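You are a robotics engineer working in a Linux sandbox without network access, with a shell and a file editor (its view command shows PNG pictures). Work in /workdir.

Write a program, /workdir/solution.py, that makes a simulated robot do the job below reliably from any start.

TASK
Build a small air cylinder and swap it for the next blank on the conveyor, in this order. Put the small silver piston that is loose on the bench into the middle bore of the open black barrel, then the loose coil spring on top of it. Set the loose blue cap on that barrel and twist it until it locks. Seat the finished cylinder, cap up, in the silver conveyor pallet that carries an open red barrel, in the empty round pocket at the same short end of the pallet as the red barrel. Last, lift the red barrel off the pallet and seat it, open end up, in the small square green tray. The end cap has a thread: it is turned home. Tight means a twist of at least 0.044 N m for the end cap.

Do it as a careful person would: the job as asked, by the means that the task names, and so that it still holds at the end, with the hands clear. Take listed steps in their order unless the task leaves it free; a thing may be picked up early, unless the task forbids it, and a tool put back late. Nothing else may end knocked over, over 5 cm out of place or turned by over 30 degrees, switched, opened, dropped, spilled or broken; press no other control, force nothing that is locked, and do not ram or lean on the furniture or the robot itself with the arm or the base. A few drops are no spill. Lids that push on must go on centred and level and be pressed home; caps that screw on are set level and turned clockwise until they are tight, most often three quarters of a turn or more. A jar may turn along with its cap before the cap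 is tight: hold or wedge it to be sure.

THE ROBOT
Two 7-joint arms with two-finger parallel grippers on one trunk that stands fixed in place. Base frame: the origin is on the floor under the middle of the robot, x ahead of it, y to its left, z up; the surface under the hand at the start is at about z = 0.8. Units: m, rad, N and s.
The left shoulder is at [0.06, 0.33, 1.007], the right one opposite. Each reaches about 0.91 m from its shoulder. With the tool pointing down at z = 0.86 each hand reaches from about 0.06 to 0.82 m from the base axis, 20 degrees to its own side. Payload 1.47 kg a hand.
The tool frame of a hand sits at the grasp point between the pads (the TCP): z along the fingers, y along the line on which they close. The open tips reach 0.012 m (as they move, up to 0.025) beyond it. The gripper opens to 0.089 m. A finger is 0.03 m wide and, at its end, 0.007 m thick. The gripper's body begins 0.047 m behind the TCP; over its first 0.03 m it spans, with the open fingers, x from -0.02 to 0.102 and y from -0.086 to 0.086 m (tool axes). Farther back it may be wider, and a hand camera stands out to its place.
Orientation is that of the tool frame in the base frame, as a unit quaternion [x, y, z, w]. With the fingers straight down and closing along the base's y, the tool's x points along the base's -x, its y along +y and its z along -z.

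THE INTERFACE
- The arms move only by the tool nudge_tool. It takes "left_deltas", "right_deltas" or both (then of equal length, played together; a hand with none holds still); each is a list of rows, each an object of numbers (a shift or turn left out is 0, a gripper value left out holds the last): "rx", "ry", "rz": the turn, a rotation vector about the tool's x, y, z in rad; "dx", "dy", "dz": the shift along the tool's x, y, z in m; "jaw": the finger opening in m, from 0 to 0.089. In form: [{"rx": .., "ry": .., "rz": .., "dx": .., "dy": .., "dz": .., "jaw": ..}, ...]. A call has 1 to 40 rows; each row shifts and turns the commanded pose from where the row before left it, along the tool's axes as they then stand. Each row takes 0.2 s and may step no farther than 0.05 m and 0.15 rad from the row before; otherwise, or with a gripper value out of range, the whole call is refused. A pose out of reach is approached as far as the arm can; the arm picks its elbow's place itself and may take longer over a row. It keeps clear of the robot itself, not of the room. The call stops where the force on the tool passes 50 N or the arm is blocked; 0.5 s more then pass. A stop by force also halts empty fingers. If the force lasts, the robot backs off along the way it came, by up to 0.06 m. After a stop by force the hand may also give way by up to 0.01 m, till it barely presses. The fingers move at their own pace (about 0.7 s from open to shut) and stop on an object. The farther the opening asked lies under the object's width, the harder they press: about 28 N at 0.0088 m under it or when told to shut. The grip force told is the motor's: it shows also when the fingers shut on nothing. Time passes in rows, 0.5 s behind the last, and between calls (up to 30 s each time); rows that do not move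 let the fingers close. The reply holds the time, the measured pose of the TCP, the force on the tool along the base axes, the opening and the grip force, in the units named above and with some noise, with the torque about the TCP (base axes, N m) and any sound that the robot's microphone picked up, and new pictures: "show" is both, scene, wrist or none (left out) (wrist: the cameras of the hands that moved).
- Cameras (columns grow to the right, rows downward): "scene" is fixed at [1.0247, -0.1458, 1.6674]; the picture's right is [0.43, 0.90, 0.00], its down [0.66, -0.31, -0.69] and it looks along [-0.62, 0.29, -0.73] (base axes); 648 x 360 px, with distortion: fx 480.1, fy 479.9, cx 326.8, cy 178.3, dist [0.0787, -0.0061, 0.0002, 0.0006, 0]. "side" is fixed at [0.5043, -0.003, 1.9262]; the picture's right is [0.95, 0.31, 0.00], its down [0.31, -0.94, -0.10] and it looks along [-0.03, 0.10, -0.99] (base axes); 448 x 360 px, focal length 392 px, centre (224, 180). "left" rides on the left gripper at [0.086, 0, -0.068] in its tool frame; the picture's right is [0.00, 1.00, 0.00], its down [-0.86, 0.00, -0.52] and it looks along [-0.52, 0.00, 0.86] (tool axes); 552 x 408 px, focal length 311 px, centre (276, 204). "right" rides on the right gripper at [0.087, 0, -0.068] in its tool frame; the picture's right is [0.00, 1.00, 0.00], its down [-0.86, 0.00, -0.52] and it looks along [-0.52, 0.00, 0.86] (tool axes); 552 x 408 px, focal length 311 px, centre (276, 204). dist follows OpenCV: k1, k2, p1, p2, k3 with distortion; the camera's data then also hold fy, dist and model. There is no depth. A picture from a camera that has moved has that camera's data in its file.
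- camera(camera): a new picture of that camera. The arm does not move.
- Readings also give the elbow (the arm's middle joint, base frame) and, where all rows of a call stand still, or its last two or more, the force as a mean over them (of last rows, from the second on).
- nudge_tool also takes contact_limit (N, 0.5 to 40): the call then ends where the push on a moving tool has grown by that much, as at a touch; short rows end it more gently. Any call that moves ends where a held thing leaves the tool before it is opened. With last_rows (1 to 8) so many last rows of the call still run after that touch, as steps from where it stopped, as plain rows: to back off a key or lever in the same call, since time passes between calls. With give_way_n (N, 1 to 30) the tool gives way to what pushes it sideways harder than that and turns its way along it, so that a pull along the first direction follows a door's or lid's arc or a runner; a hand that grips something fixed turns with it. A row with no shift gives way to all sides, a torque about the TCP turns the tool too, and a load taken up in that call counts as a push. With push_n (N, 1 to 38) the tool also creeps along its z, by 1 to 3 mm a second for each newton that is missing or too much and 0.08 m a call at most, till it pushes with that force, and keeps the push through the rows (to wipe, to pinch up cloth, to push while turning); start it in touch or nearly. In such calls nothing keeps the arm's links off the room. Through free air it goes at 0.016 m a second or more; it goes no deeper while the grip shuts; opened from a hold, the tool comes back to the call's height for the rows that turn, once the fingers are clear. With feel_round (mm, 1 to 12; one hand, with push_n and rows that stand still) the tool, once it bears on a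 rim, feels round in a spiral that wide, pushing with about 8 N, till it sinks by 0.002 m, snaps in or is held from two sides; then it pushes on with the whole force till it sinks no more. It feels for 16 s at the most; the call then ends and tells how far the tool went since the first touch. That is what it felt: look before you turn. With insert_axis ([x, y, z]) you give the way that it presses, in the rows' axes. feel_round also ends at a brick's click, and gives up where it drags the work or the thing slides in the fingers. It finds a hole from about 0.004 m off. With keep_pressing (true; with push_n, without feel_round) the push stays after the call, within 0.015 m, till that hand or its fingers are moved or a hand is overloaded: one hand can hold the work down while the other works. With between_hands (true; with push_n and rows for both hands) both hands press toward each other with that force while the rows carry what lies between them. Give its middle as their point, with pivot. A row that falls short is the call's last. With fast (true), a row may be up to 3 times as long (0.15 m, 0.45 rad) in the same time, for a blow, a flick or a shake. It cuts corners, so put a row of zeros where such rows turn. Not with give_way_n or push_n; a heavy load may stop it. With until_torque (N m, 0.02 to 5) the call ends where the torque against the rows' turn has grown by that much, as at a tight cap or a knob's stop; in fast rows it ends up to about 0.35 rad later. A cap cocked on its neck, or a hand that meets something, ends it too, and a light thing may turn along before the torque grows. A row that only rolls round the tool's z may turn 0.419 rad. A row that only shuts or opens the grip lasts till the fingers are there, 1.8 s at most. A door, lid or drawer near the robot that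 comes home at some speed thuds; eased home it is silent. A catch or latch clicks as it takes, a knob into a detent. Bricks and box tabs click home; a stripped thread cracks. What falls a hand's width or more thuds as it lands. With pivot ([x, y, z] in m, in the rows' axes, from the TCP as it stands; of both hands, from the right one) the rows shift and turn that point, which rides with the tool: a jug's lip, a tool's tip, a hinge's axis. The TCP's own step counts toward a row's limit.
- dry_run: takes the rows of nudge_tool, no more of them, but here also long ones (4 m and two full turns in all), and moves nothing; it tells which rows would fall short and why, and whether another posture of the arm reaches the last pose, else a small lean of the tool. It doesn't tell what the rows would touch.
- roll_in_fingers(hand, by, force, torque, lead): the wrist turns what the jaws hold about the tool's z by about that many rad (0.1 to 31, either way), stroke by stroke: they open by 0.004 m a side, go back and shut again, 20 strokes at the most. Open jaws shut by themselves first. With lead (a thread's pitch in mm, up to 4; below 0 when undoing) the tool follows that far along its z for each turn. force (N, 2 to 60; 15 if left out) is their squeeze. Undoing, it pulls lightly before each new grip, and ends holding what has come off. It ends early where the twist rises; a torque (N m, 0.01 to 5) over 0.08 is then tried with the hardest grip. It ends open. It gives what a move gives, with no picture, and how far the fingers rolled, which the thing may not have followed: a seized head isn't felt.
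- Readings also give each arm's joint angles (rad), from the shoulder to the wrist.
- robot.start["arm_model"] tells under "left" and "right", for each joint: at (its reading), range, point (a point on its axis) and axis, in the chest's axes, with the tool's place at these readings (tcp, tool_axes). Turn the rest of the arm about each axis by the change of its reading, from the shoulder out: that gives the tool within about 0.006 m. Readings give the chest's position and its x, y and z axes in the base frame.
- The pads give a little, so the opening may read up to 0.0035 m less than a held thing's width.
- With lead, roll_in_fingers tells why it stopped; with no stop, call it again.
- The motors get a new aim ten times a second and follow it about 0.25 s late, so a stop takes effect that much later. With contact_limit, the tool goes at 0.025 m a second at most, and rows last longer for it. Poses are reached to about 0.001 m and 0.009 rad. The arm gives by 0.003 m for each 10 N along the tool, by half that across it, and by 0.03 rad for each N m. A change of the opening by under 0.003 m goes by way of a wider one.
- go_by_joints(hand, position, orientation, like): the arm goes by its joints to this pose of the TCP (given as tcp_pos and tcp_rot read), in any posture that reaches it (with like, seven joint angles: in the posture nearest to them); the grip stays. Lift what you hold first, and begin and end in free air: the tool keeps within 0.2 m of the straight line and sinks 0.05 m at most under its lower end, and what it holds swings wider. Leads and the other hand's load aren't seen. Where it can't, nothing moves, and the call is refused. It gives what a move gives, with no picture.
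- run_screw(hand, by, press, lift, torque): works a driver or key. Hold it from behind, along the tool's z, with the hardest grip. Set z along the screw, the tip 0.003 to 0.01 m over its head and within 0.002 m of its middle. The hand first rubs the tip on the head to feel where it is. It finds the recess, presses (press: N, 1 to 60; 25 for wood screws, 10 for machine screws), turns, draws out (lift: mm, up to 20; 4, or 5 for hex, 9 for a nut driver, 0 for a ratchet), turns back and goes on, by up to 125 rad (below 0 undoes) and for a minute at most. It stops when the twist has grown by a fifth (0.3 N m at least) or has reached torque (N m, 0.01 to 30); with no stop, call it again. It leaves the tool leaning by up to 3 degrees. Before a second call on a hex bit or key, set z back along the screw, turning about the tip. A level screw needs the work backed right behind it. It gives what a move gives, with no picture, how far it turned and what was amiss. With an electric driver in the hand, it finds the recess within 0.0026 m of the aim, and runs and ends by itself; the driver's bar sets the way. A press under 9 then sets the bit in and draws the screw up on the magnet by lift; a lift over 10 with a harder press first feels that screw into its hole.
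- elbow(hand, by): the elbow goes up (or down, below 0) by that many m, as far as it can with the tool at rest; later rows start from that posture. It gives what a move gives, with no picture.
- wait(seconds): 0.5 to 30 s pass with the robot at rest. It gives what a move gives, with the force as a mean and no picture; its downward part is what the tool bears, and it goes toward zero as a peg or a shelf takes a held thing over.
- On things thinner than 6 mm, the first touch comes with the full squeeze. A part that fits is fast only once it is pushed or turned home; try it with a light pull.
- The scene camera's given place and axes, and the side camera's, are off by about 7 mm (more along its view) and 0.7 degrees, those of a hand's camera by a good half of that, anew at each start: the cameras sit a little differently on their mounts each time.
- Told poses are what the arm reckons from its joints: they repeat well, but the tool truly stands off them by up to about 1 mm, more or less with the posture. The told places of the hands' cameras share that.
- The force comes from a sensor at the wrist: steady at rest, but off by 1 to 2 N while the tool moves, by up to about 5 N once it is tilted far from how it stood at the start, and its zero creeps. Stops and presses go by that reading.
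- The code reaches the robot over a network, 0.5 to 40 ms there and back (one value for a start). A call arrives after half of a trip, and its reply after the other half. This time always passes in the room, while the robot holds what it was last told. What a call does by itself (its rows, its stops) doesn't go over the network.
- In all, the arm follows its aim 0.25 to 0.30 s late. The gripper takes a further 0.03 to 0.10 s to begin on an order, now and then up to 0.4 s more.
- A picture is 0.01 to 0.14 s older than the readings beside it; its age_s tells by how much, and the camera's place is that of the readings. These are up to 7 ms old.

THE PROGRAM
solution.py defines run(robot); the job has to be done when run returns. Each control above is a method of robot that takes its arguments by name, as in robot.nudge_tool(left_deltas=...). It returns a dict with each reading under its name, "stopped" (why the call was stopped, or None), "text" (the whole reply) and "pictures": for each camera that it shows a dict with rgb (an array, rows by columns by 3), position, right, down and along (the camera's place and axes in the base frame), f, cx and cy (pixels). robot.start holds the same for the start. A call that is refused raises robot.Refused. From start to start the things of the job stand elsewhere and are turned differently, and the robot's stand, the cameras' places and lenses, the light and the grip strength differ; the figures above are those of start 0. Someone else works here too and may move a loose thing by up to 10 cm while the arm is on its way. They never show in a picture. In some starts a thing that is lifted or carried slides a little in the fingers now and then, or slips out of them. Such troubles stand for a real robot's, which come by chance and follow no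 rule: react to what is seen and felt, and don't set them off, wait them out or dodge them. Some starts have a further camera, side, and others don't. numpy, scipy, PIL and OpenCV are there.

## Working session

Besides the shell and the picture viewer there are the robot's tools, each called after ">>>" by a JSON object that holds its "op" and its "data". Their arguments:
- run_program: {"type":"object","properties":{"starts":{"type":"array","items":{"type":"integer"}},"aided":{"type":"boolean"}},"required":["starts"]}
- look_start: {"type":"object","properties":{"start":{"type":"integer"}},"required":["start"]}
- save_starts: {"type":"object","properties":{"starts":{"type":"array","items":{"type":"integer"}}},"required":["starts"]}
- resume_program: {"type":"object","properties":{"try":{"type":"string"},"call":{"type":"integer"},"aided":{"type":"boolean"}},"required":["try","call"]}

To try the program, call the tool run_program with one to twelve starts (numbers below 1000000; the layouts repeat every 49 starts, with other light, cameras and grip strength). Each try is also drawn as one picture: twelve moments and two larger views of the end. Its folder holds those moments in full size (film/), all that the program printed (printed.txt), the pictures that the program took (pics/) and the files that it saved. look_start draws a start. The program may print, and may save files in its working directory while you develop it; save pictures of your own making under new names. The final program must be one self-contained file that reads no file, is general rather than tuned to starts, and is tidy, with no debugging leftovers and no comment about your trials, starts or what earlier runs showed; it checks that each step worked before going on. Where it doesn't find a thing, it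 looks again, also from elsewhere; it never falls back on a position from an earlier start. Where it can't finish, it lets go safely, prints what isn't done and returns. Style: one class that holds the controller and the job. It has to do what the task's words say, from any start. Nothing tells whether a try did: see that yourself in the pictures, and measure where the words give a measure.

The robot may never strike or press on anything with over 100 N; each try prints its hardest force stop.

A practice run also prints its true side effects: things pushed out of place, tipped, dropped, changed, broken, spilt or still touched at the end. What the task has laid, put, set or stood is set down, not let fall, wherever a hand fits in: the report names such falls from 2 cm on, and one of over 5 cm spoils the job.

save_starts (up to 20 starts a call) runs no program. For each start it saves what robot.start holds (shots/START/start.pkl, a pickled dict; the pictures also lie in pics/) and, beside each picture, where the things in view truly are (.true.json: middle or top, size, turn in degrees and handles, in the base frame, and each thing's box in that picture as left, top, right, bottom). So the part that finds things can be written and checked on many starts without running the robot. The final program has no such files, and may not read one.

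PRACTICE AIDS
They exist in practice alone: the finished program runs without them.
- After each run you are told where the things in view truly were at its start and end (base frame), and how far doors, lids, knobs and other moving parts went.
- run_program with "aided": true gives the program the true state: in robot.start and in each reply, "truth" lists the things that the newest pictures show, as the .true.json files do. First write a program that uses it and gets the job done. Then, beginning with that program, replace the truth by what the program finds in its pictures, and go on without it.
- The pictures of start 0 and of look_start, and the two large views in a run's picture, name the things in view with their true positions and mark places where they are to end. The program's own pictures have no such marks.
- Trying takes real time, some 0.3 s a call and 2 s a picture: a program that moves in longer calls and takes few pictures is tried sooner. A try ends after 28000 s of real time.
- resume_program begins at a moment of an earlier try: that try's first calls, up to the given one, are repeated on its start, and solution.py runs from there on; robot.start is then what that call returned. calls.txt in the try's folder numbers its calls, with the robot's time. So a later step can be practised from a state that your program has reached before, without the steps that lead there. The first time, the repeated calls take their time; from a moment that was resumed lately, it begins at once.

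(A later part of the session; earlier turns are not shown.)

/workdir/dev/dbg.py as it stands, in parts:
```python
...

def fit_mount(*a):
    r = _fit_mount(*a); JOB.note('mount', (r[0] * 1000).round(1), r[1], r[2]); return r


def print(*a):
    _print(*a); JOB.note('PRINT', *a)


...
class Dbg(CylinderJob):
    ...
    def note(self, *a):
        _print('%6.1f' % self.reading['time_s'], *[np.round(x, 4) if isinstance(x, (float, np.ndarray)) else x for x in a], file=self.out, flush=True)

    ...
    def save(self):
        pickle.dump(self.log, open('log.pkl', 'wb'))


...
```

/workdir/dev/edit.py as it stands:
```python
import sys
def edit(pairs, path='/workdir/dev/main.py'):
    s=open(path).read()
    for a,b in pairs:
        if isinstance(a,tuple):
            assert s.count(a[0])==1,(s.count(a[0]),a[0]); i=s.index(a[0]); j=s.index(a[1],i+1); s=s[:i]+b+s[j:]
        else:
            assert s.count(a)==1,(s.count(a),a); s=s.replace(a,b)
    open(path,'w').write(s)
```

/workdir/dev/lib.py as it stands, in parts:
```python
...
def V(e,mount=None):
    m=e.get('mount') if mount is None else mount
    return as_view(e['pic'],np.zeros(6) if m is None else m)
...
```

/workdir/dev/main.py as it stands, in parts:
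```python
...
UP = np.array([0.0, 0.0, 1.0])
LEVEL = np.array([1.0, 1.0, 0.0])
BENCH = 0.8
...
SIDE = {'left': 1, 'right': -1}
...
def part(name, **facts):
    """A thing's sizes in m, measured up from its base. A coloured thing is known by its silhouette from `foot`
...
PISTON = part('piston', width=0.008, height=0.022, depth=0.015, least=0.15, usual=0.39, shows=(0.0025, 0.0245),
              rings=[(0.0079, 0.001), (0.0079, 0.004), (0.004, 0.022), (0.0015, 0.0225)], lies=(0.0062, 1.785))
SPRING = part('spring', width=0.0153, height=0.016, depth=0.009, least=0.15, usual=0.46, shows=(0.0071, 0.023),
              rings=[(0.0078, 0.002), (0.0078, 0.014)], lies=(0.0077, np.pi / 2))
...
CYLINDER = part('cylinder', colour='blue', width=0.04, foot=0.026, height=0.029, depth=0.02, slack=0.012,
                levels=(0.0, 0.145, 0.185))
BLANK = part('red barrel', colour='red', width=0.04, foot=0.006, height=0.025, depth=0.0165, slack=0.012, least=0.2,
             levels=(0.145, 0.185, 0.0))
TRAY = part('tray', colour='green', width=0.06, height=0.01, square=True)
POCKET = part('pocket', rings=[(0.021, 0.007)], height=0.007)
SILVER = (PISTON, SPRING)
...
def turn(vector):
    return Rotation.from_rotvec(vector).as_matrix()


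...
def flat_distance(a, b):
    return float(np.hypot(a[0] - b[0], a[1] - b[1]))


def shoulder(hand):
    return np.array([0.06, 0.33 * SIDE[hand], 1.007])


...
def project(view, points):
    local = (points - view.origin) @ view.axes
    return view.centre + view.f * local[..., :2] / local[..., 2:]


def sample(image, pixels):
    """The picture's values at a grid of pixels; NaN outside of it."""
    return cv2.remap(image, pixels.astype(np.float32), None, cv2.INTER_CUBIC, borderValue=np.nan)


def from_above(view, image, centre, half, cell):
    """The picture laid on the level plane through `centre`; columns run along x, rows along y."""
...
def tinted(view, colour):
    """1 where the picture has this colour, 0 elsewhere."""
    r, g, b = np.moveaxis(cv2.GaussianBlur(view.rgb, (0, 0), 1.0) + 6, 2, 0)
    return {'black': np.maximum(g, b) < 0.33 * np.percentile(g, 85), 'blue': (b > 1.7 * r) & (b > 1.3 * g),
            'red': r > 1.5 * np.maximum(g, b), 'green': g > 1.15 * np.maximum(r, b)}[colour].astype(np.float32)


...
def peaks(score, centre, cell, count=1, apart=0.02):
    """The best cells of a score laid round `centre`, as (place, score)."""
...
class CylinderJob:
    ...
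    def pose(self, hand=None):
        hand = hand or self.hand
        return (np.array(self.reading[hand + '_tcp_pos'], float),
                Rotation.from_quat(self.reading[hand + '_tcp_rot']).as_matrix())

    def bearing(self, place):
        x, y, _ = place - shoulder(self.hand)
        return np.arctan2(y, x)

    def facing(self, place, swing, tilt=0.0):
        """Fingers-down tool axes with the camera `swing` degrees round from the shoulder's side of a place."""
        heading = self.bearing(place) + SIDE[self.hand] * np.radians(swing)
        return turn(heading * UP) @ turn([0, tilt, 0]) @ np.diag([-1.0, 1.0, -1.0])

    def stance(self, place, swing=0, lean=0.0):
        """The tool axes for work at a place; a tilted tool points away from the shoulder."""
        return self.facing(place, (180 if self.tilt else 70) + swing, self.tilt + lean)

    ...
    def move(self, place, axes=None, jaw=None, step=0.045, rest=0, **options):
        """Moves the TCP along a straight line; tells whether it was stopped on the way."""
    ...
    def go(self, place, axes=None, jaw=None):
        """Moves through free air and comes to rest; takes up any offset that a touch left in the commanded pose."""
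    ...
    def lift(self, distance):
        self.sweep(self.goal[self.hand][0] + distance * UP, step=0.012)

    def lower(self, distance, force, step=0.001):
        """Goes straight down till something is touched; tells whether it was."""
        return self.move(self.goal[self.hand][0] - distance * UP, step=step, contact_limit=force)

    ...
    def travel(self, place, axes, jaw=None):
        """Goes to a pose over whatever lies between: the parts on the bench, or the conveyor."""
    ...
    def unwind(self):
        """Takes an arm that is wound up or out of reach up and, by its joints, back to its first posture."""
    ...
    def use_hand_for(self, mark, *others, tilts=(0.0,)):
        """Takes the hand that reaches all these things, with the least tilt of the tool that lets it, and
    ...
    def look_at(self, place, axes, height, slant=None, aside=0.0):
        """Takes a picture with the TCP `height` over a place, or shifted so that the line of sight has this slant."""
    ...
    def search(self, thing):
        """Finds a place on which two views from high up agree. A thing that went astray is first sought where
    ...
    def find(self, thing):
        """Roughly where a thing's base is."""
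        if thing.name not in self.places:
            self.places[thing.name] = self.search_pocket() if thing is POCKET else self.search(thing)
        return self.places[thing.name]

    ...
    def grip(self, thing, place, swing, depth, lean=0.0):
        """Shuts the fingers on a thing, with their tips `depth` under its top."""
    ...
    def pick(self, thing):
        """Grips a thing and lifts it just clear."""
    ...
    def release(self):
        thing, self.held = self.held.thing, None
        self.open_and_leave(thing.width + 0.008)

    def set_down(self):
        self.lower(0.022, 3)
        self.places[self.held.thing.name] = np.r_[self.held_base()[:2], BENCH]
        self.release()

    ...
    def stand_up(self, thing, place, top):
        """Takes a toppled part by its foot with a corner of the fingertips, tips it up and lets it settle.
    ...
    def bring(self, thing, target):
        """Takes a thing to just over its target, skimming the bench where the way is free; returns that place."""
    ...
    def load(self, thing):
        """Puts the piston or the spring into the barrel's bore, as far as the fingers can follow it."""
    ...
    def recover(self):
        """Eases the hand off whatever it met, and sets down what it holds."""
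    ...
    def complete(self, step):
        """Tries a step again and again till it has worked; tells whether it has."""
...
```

View /workdir/pics/z.png

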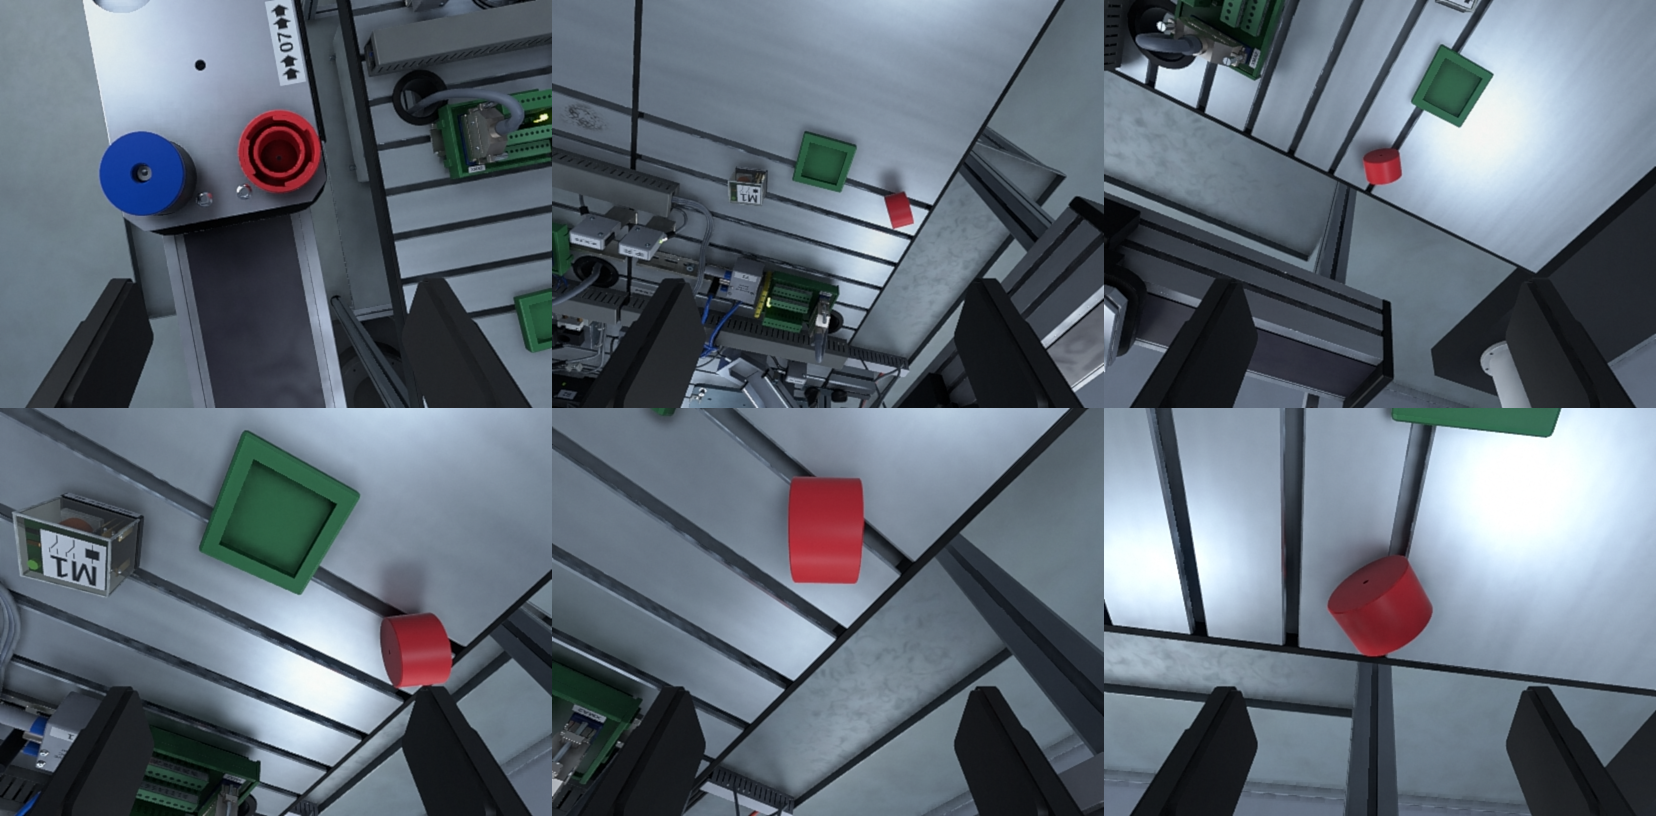

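```bash
cd /workdir/dev; cat > /tmp/e.py <<'EOF'
from edit import edit
edit([
("""def relief(views, place):
""", '''def fit_fallen(views, thing, guess, half):
    """Fits a barrel that lies on its side or stands on either end; tells its middle, how well it fits and its axis."""
    cell, n, centre, fits = 0.001, 45, guess + 0.016 * UP, []
    masks = [np.nan_to_num(from_above(view, np.max([tinted(view, colour) for colour in thing.colours], 0),
                                      centre, half + n * cell, cell)) for view in views]
    rims = np.array([[np.cos(a) * thing.width, np.sin(a) * thing.width, end * thing.height]
                     for a in np.linspace(0, 2 * np.pi, 40) for end in (-1, 1)]) / 2
    for axes in [np.eye(3)] + [turn(a * UP) @ turn([0, np.pi / 2, 0]) for a in np.radians(np.arange(0, 180, 4))]:
        points, scores = rims @ axes.T, []
        middle = guess - points[:, 2].min() * UP
        for view, mask in zip(views, masks):
            hull = cv2.convexHull(np.int32(cast(points + middle - centre, view.origin - centre) / cell + n + 0.5))
            drawn = cv2.fillConvexPoly(np.zeros((2 * n + 1,) * 2, np.float32), hull, 1.0)
            scores.append(cv2.matchTemplate(mask, drawn, cv2.TM_CCOEFF_NORMED))
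        fits.append((*peaks(np.mean(scores, 0), middle, cell)[0], axes[:, 2]))
    return max(fits, key=lambda item: item[1])


def shows_top(view, thing, middle, axis):
    """Whether a barrel's end is its top: the cylinder's is blue, the red barrel's is not plain."""
    face = np.mgrid[-0.011:0.011:15j, -0.011:0.011:15j].T @ np.linalg.svd([axis])[2][1:]
    pixels = project(view, middle + thing.height / 2 * axis + face)
    if thing is CYLINDER:
        return np.mean(sample(tinted(view, thing.colour), pixels)) > 0.5
    return np.std(sample(np.log(view.rgb[..., 0] + 20), pixels)) > 0.13


def relief(views, place):
'''),
("""def stencil(curves, eye, n, cell):
    \"\"\"The edges that curves cast from an eye onto the level plane through their origin. An edge that runs on
    straight beyond them counts against them.\"\"\"
    flat = (curves - (curves - eye) * curves[..., 2:] / (curves[..., 2:] - eye[2])) @ [1, 1j, 0] / cell
""", """def cast(points, eye):
    \"\"\"Where an eye sees points on the level plane through their origin.\"\"\"
    return (points - (points - eye) * points[..., 2:] / (points[..., 2:] - eye[2]))[..., :2]


def stencil(curves, eye, n, cell):
    \"\"\"The edges that curves cast from an eye. An edge that runs on straight beyond them counts against them.\"\"\"
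    flat = cast(curves, eye) @ [1, 1j] / cell
"""),
("""                levels=(0.0, 0.145, 0.185))
""", """                levels=(0.0, 0.145, 0.185), colours=('blue', 'black'))
"""),
("""             levels=(0.145, 0.185, 0.0))
""", """             levels=(0.145, 0.185, 0.0), colours=('red',))
"""),
("""        raised = bool(thing.colour and place[2] > BENCH + 0.002)
""", """        raised = thing is BLANK or (thing is not POCKET and place[2] > BENCH + 0.002)
"""),
("""            if score > 0.52:
                break
""", """            if score > 0.52 and (thing is not BLANK or shows_top(views[0], thing, found + thing.height / 2 * UP, UP)):
                break
"""),
("""    def locate(self, thing):
""", '''    def inspect_fallen(self, thing, place):
        """Looks whether a barrel has fallen over or onto its head, and if so turns it toward upright."""
        self.tilt, place = 0.0, np.r_[place[:2], BENCH]
        views = [self.look_at(place, self.stance(place, swing), 0.09, 0.7) for swing in (0, 60, 120)]
        place = np.r_[fit_fallen(views, thing, place, 0.025)[0][:2], BENCH]
        middle, score, axis = fit_fallen(views, thing, place, 0.005)
        view = max(views, key=lambda item: abs((item.origin - middle) @ axis))
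        axis = axis * np.sign((view.origin - middle) @ axis)
        top = axis if shows_top(view, thing, middle, axis) else -axis
        if score > 0.8 and top[2] < 0.5:
            self.stand_up(thing, np.r_[middle[:2], BENCH], top if top[2] > -0.5 else place - shoulder(self.hand))
            raise RuntimeError(f'the {thing.name} had fallen over')

    def locate(self, thing):
'''),
("""            found = (self.identify if thing in SILVER else self.examine)(thing, place)
""", """            found = (self.identify if thing in SILVER else self.examine)(thing, place)
            if found is None and thing in (CYLINDER, BLANK) and place[2] < BENCH + 0.02:
                self.inspect_fallen(thing, place)
"""),
(("    def stand_up(self, thing, place, top):", "    def bring(self"), '''    def stand_up(self, thing, place, top):
        """Takes a toppled part, tips it up and lets it settle; a silver one is taken by its foot, with a corner of
        the fingertips. A part that points the wrong way for the wrist is only turned round."""
        swing = np.degrees(np.arctan2(-top[1], -top[0]) - self.bearing(place)) * SIDE[self.hand] % 360
        backward = not 50 < swing < 310
        if backward:
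            top, swing = -top, (swing + 180) % 360
        width, beside, gap = (0.0155, 0.015 - thing.height / 2, 0.0005) if thing in SILVER else (thing.width, 0, 0.005)
        self.grip(part(thing.name, width=width, height=width), place + beside * top * LEVEL, swing - 70, width - gap,
                  lean=-0.14)
        middle = self.pose()[1].T @ (place + width / 2 * UP - self.pose()[0])
        self.depot = place
        self.lift(0.01)
        wrists = {swing: place - 0.25 * self.facing(place, swing, 1.1)[:, 2] for swing in range(240, 300, 15)}
        aside = next((swing for swing, wrist in wrists.items() if np.hypot(*wrist[:2]) > 0.15), 300)
        for swing, tilt in [(70, -0.14)] if backward and thing is not SPRING else [(aside, 0.0), (aside, 1.1)]:
            if self.move(self.goal[self.hand][0], self.facing(place, swing, tilt), contact_limit=8):
                raise RuntimeError(f'there is no room to stand the {thing.name} up')
        at, axes = self.pose()
        self.set_down()
        self.places[thing.name] = np.r_[(at + axes @ middle)[:2], BENCH]
        self.unwind()

'''),
])
EOF
PYTHONPATH=. python /tmp/e.py; awk 'length>120' main.py
python - <<'EOF'
from edit import edit
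edit([("def fit_mount(*a):", '''_fit_fallen, _shows_top = fit_fallen, shows_top


def fit_fallen(*a):
    r = _fit_fallen(*a); JOB.note('   fallen', r[0], round(float(r[1]), 3), r[2]); return r


def shows_top(view, thing, middle, axis):
    face = np.mgrid[-0.011:0.011:15j, -0.011:0.011:15j].T @ np.linalg.svd([axis])[2][1:]
    pixels = project(view, middle + thing.height / 2 * axis + face)
    r = _shows_top(view, thing, middle, axis)
    JOB.note('   face', r, float(np.mean(sample(tinted(view, 'blue'), pixels))), float(np.std(sample(np.log(view.rgb[..., 0] + 20), pixels)))); return r


def fit_mount(*a):''')],'/workdir/dev/dbg.py')
EOF
cat > t.py <<'EOF'
exec(open('lib.py').read())
import re
out=[]
for d in sorted(glob.glob('/workdir/runs/03[2567]_*')):
    run=d.split('/')[-1]; L=load(run); T=open(d+'/say.txt').read().split('\n'); last=None
    for l in T:
        m=re.search(r'look (\d+) examine',l)
        if m: last=int(m.group(1))
        m=re.search(r'located red barrel \[([^\]]*)\]',l)
        if m:
            P=np.array(m.group(1).split(),float); v=V(L[last])
            face = np.mgrid[-0.011:0.011:15j, -0.011:0.011:15j].T @ np.linalg.svd([UP])[2][1:]
            px=project(v,P+0.025*UP+face); r=sample(v.rgb[...,0],px)
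            out.append((np.std(np.log(r+20)),r.mean(),P[2],run))
out.sort(); print(len(out)); [print(o) for o in out[:6]+out[-3:]]
EOF
python t.py
```

```text
129
(np.float32(0.359096), np.float32(85.09997), np.float64(0.8041), '037_start72')
(np.float32(0.35969502), np.float32(107.047554), np.float64(0.8038), '035_start46')
(np.float32(0.3726569), np.float32(103.330414), np.float64(0.804), '032_start30')
(np.float32(0.37508112), np.float32(107.12328), np.float64(0.804), '037_start64')
(np.float32(0.37540922), np.float32(94.568), np.float64(0.804), '035_start48')
(np.float32(0.37573266), np.float32(94.87243), np.float64(0.8041), '036_start56')
(np.float32(0.49562636), np.float32(99.84132), np.float64(0.965), '037_start66')
(np.float32(0.4971642), np.float32(70.20487), np.float64(0.9651), '036_start56')
(np.float32(0.50259405), np.float32(86.88024), np.float64(0.9647), '037_start53')
```

```bash
cd /workdir/dev; cat > e15.py <<'EOF'

ATTEMPTS = 6
MODE = 'blank'


class Exp(Dbg):
    def forget(self, thing, place):
        self.places.pop(thing.name, None)
        self.last_seen[thing.name] = self.last_held[thing.name] = place

    def topple(self, thing, swing, flip):
        self.use_hand_for(self.mark, thing, tilts=(0.0, 0.54, 0.75))
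        self.pick(thing)
        spot_ = self.home
        axes = self.stance(spot_, self.held.swing)
        self.travel(spot_ + 0.015 * UP - axes @ self.held.point, axes)
        self.set_down()
        self.tilt = 0.0
        place = self.locate(thing)
        top = -turn((self.bearing(place) + SIDE[self.hand] * np.radians(swing)) * UP)[:, 0]
        self.grip(part(thing.name, width=0.04, height=0.04), place, 110, 0.035, lean=-0.14)
        self.lift(0.012)
        self.go(self.goal[self.hand][0], self.facing(place, swing))
        self.go(self.goal[self.hand][0], self.facing(place, swing, 1.1))
        self.lower(0.03, 3)
        at, axes = self.pose()
        self.release()
        place = np.r_[(at + 0.005 * axes[:, 2])[:2], BENCH]
        self.unwind()
        if flip:
            self.grip(part(thing.name, width=0.04, height=0.04), place, (swing + 180) % 360 - 70, 0.035, lean=-0.14)
            self.lift(0.012)
            self.go(self.goal[self.hand][0], self.facing(place, 240))
            self.go(self.goal[self.hand][0], self.facing(place, 240, 1.1))
            self.lower(0.03, 3)
            self.release()
            self.unwind()
        self.forget(thing, place)
        self.note('TOPPLED', thing.name, swing, flip)

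    def bare(self):
        tray = self.find(TRAY)
        for dx in (0.12, 0.16, 0.2):
            for dy in (0, 0.05, -0.05, 0.1, -0.1):
                p = tray + turn(-0.0 * UP) @ [-dx, dy, 0]
                if all(np.hypot(*(np.array(t['centre'])[:2] - p[:2])) > 0.09 for t in self.truth.values() if 'centre' in t) and min(flat_distance(p, shoulder(h)) for h in ['left']) < 0.6:
                    return p

    def run(self):
        rng = np.random.RandomState(int(abs(self.reading['left_tcp_pos'][0]) * 1e4))
        if MODE == 'blank':
            thing, self.mark = BLANK, TRAY
            self.complete(lambda: self.use_hand_for(TRAY, BLANK, tilts=(0.0, 0.54, 0.75)))
            self.home = self.bare(); self.note('HOME', self.home)
        else:
            thing = self.mark = CYLINDER
            for step in (lambda: self.load(PISTON), lambda: self.load(SPRING), self.set_cap, self.tighten):
                self.complete(step)
            self.home = self.find(CYLINDER)
        for flip in (False, False, True):
            swing = rng.uniform(200, 270) if flip else rng.uniform(150, 280)
            if flip: swing = rng.uniform(250, 275)
            self.attempt = 0
            try:
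                self.topple(thing, swing, flip)
            except RuntimeError as e:
                self.note('TOPPLE FAILED', e); self.recover()
            self.note('RESULT', self.complete(lambda: (self.use_hand_for(self.mark, thing, tilts=(0.0, 0.54, 0.75)), self.locate(thing))))


def run(robot):
    global JOB
    JOB = Exp(robot)
    try:
        JOB.run()
    except Exception:
        import traceback; JOB.note(traceback.format_exc())
    finally:
        JOB.save()
EOF
cat main.py dbg.py e15.py > ../solution.py
```

```text
(no output)
```

>>> {"op": "run_program", "data": {"starts": [79,65,72], "aided": true}}

```text
start 79: the program ran to its end; ended at 535 s after 294 calls; force stops 0; side effects: none; picture: runs/039_start79/film.png
truly, at the start (base frame, m): small piston middle [0.35, -0.373, 0.811], turned -131.0 degrees; barrel black top [0.423, -0.066, 0.802], turned -102.0 degrees; coil spring middle [0.433, -0.188, 0.808], turned -32.0 degrees; narrow-bore barrel middle [0.423, -0.066, 0.812], turned -65.0 degrees; pallet 07 front left pocket top [0.711, 0.274, 0.965], turned -90.0 degrees; wide-bore barrel middle [0.711, 0.208, 0.977], turned -80.0 degrees; green sample tray top [0.51, -0.053, 0.804], turned -87.0 degrees; end cap middle [0.386, -0.2, 0.804], turned -90.0 degrees
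truly, at the end (base frame, m): small piston middle [0.35, -0.373, 0.811], turned -131.0 degrees; barrel black top [0.423, -0.066, 0.802], turned -102.0 degrees; coil spring middle [0.433, -0.188, 0.808], turned -32.0 degrees; narrow-bore barrel middle [0.423, -0.066, 0.812], turned -65.0 degrees; pallet 07 front left pocket top [0.711, 0.274, 0.965], turned -90.0 degrees; wide-bore barrel middle [0.404, 0.051, 0.812], turned -69.0 degrees; green sample tray top [0.51, -0.053, 0.804], turned -87.0 degrees; green sample tray middle [0.51, -0.053, 0.805], turned -87.0 degrees; relay module middle [0.556, -0.125, 0.821], turned -78.0 degrees; end cap middle [0.386, -0.2, 0.804], turned -90.0 degrees; left data plug middle [0.714, 0.011, 0.856], turned -90.0 degrees; left data cable middle [0.76, 0.008, 0.651]; cap feed button middle [0.555, -0.541, 0.854], slid to -0.0 (shut 0.0, open 0.003); workpiece pallet middle [0.767, 0.241, 0.951], turned -90.0 degrees; spring feed button middle [0.555, -0.589, 0.854], slid to -0.0 (shut 0.0, open 0.003); belt stop button middle [0.555, -0.493, 0.854], slid to -0.0 (shut 0.0, open 0.003)
truly, parts that move: right data plug front screw turns from 0 (shut) to 720 (open) degrees: 0 at the start, 0 to 0 on the way, 0 at the end; left data plug front screw turns from 0 (shut) to 720 (open) degrees: 0 at the start, 0 to 0 on the way, 0 at the end; cap feed button slides from 0 (shut) to 3 (open) mm: -0 at the start, -0 to -0 on the way, -0 at the end; spring feed button slides from 0 (shut) to 3 (open) mm: -0 at the start, -0 to -0 on the way, -0 at the end; belt stop button slides from 0 (shut) to 3 (open) mm: -0 at the start, -0 to -0 on the way, -0 at the end; belt start button slides from 0 (shut) to 3 (open) mm: -0 at the start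, -0 to -0 on the way, -0 at the end; left data plug back screw turns from 0 (shut) to 720 (open) degrees: 0 at the start, 0 to 0 on the way, 0 at the end; right data plug back screw turns from 0 (shut) to 720 (open) degrees: 0 at the start, 0 to 0 on the way, 0 at the end
Trouble: the red barrel had fallen over.
Trouble: the red barrel had fallen over.
Trouble: the red barrel had fallen over.
Trouble: the red barrel had fallen over.
Trouble: the red barrel is not where it was seen.

start 65: the program ran to its end; ended at 1425 s after 925 calls; force stops 1, the hardest at 58 N; side effects: barrel pallet was dropped, not set down; picture: runs/039_start65/film.png
truly, at the start (base frame, m): small piston middle [0.312, 0.255, 0.811], turned 172.0 degrees; barrel black top [0.337, 0.32, 0.802], turned 56.0 degrees; coil spring middle [0.396, 0.293, 0.808], turned 5.0 degrees; narrow-bore barrel middle [0.337, 0.32, 0.812], turned 93.0 degrees; pallet 07 front left pocket top [0.344, 0.732, 0.965], turned -45.0 degrees; wide-bore barrel middle [0.391, 0.685, 0.977], turned -35.0 degrees; green sample tray top [0.392, 0.434, 0.804], turned 103.0 degrees; left data plug front screw middle [0.516, 0.531, 0.864], turned to 0.0 degrees (shut 0.0, open 720.0); workpiece pallet middle [0.407, 0.748, 0.951], turned -45.0 degrees; left data plug back screw middle [0.549, 0.565, 0.864], turned to 0.0 degrees (shut 0.0, open 720.0); left data plug middle [0.532, 0.548, 0.856], turned -45.0 degrees; relay module middle [0.493, 0.426, 0.821], turned -33.0 degrees; green sample tray middle [0.392, 0.434, 0.805], turned 103.0 degrees; end cap middle [0.426, 0.253, 0.804], turned -45.0 degrees
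truly, at the end (base frame, m): small piston middle [0.312, 0.255, 0.811], turned 172.0 degrees; barrel black top [0.337, 0.32, 0.802], turned 56.0 degrees; coil spring middle [0.396, 0.293, 0.808], turned 5.0 degrees; narrow-bore barrel middle [0.337, 0.32, 0.812], turned 93.0 degrees; pallet 07 front left pocket top [0.344, 0.732, 0.965], turned -45.0 degrees; wide-bore barrel middle [0.214, 0.493, 0.012], turned 145.0 degrees; green sample tray top [0.392, 0.434, 0.804], turned 103.0 degrees; workpiece pallet middle [0.407, 0.748, 0.951], turned -45.0 degrees; left data plug front screw middle [0.516, 0.531, 0.864], turned to 0.0 degrees (shut 0.0, open 720.0); left data plug back screw middle [0.549, 0.565, 0.864], turned to 0.0 degrees (shut 0.0, open 720.0); left data plug middle [0.532, 0.548, 0.856], turned -45.0 degrees; green sample tray middle [0.392, 0.434, 0.805], turned 103.0 degrees; relay module middle [0.493, 0.426, 0.821], turned -33.0 degrees
truly, parts that move: left data plug front screw turns from 0 (shut) to 720 (open) degrees: 0 at the start, 0 to 0 on the way, 0 at the end; left data plug back screw turns from 0 (shut) to 720 (open) degrees: 0 at the start, 0 to 0 on the way, 0 at the end; left clamp knob turns from 0 (shut) to 180 (open) degrees: 0 at the start, 0 to 0 on the way, 0 at the end; pallet stop slides from 0 (shut) to 28 (open) mm: -0 at the start, -0 to -0 on the way, -0 at the end; breaker box door turns from 0 (shut) to 100 (open) degrees: 0 at the start, 0 to 0 on the way, 0 at the end; right clamp knob turns from 0 (shut) to 180 (open) degrees: 0 at the start, 0 to 0 on the way, 0 at the end; right data plug back screw turns from 0 (shut) to 720 (open) degrees: 0 at the start, 0 to 0 on the way, 0 at the end; belt start button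 slides from 0 (shut) to 3 (open) mm: -0 at the start, -0 to -0 on the way, -0 at the end
Trouble: the red barrel is nowhere to be seen.
Trouble: the red barrel is nowhere to be seen.
Trouble: the red barrel is nowhere to be seen.
Trouble: the red barrel is nowhere to be seen.
Trouble: the red barrel is nowhere to be seen.
Trouble: the red barrel is nowhere to be seen.
Trouble: the red barrel is nowhere to be seen.
Trouble: the red barrel is nowhere to be seen.
Trouble: the red barrel is nowhere to be seen.
Trouble: the red barrel is nowhere to be seen.
Trouble: the red barrel is nowhere to be seen.
Trouble: the red barrel is nowhere to be seen.
Trouble: the red barrel is nowhere to be seen.
Trouble: the red barrel is nowhere to be seen.
Trouble: the red barrel is nowhere to be seen.
Trouble: the red barrel is nowhere to be seen.
Trouble: the red barrel is nowhere to be seen.
Trouble: the red barrel is nowhere to be seen.

start 72: the program ran to its end; ended at 511 s after 278 calls; force stops 0; side effects: none; picture: runs/039_start72/film.png
truly, at the start (base frame, m): small piston middle [0.388, -0.245, 0.811], turned 144.0 degrees; barrel black top [0.272, 0.023, 0.802], turned 55.0 degrees; coil spring middle [0.343, -0.056, 0.808], turned 100.0 degrees; narrow-bore barrel middle [0.272, 0.023, 0.812], turned 92.0 degrees; pallet 07 front left pocket top [0.711, 0.274, 0.965], turned -90.0 degrees; wide-bore barrel middle [0.711, 0.208, 0.977], turned -80.0 degrees; green sample tray top [0.528, -0.121, 0.804], turned 2.0 degrees; end cap middle [0.43, -0.11, 0.804], turned -90.0 degrees; green sample tray middle [0.528, -0.121, 0.805], turned 2.0 degrees
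truly, at the end (base frame, m): small piston middle [0.388, -0.245, 0.811], turned 144.0 degrees; barrel black top [0.272, 0.023, 0.802], turned 55.0 degrees; coil spring middle [0.343, -0.056, 0.808], turned 100.0 degrees; narrow-bore barrel middle [0.272, 0.023, 0.812], turned 92.0 degrees; pallet 07 front left pocket top [0.711, 0.274, 0.965], turned -90.0 degrees; wide-bore barrel middle [0.336, -0.176, 0.812], turned -88.0 degrees; green sample tray top [0.528, -0.121, 0.804], turned 2.0 degrees; end cap middle [0.43, -0.11, 0.804], turned -90.0 degrees; green sample tray middle [0.528, -0.121, 0.805], turned 2.0 degrees; circuit breaker middle [0.272, -0.08, 0.655], turned to 50.0 degrees (shut 0.0, open 50.0); breaker box door middle [0.261, -0.083, 0.65], turned to 0.0 degrees (shut 0.0, open 100.0); relay module middle [0.6, -0.035, 0.821], turned -78.0 degrees; belt start button middle [0.555, -0.445, 0.854], slid to -0.0 (shut 0.0, open 0.003); belt stop button middle [0.555, -0.493, 0.854], slid to -0.0 (shut 0.0, open 0.003); main switch middle [0.622, -0.453, 0.861], turned to 90.0 degrees (shut 0.0, open 90.0); left data plug front screw middle [0.69, 0.011, 0.864], turned to 0.0 degrees (shut 0.0, open 720.0)
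truly, parts that move: left data plug front screw turns from 0 (shut) to 720 (open) degrees: 0 at the start, 0 to 0 on the way, 0 at the end; right data plug front screw turns from 0 (shut) to 720 (open) degrees: 0 at the start, 0 to 0 on the way, 0 at the end; right data plug back screw turns from 0 (shut) to 720 (open) degrees: 0 at the start, 0 to 0 on the way, 0 at the end; belt start button slides from 0 (shut) to 3 (open) mm: -0 at the start, -0 to -0 on the way, -0 at the end; cap feed button slides from 0 (shut) to 3 (open) mm: -0 at the start, -0 to -0 on the way, -0 at the end; spring feed button slides from 0 (shut) to 3 (open) mm: -0 at the start, -0 to -0 on the way, -0 at the end; belt stop button slides from 0 (shut) to 3 (open) mm: -0 at the start, -0 to -0 on the way, -0 at the end; left data plug back screw turns from 0 (shut) to 720 (open) degrees: 0 at the start, 0 to 0 on the way, 0 at the end
Trouble: the red barrel had fallen over.
Trouble: the red barrel had fallen over.
Trouble: the red barrel had fallen over.
```

```bash
cd /workdir; ls; ls dev; wc -l dev/main.py dev/main_v9.py; ls tries 2>/dev/null | tail -20; ls -d */ | tail
```

```text
dev
pics
runs
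shots
solution.py
start0
base.py
brief.py
cal.py
cal2.py
cs.py
dbg.py
ds.py
e1.py
e10.py
e11.py
e12.py
e13.py
e14.py
e15.py
e2.py
e3.py
e4.py
e5.py
e6.py
e7.py
e8.py
e9.py
edit.py
f1.py
leads.pkl
lib.py
logsheet.py
main.py
main_v1.py
main_v2.py
main_v3.py
main_v4.py
main_v5.py
main_v6.py
main_v7.py
main_v8.py
main_v9.py
rings.py
sheet.py
silver.npy
t.py
t2.py
tab.py
top.py
vis.py
x1.py
x2.py
zoom.py
  1096 dev/main.py
  1047 dev/main_v9.py
  2143 total
dev/
pics/
runs/
shots/
start0/
```

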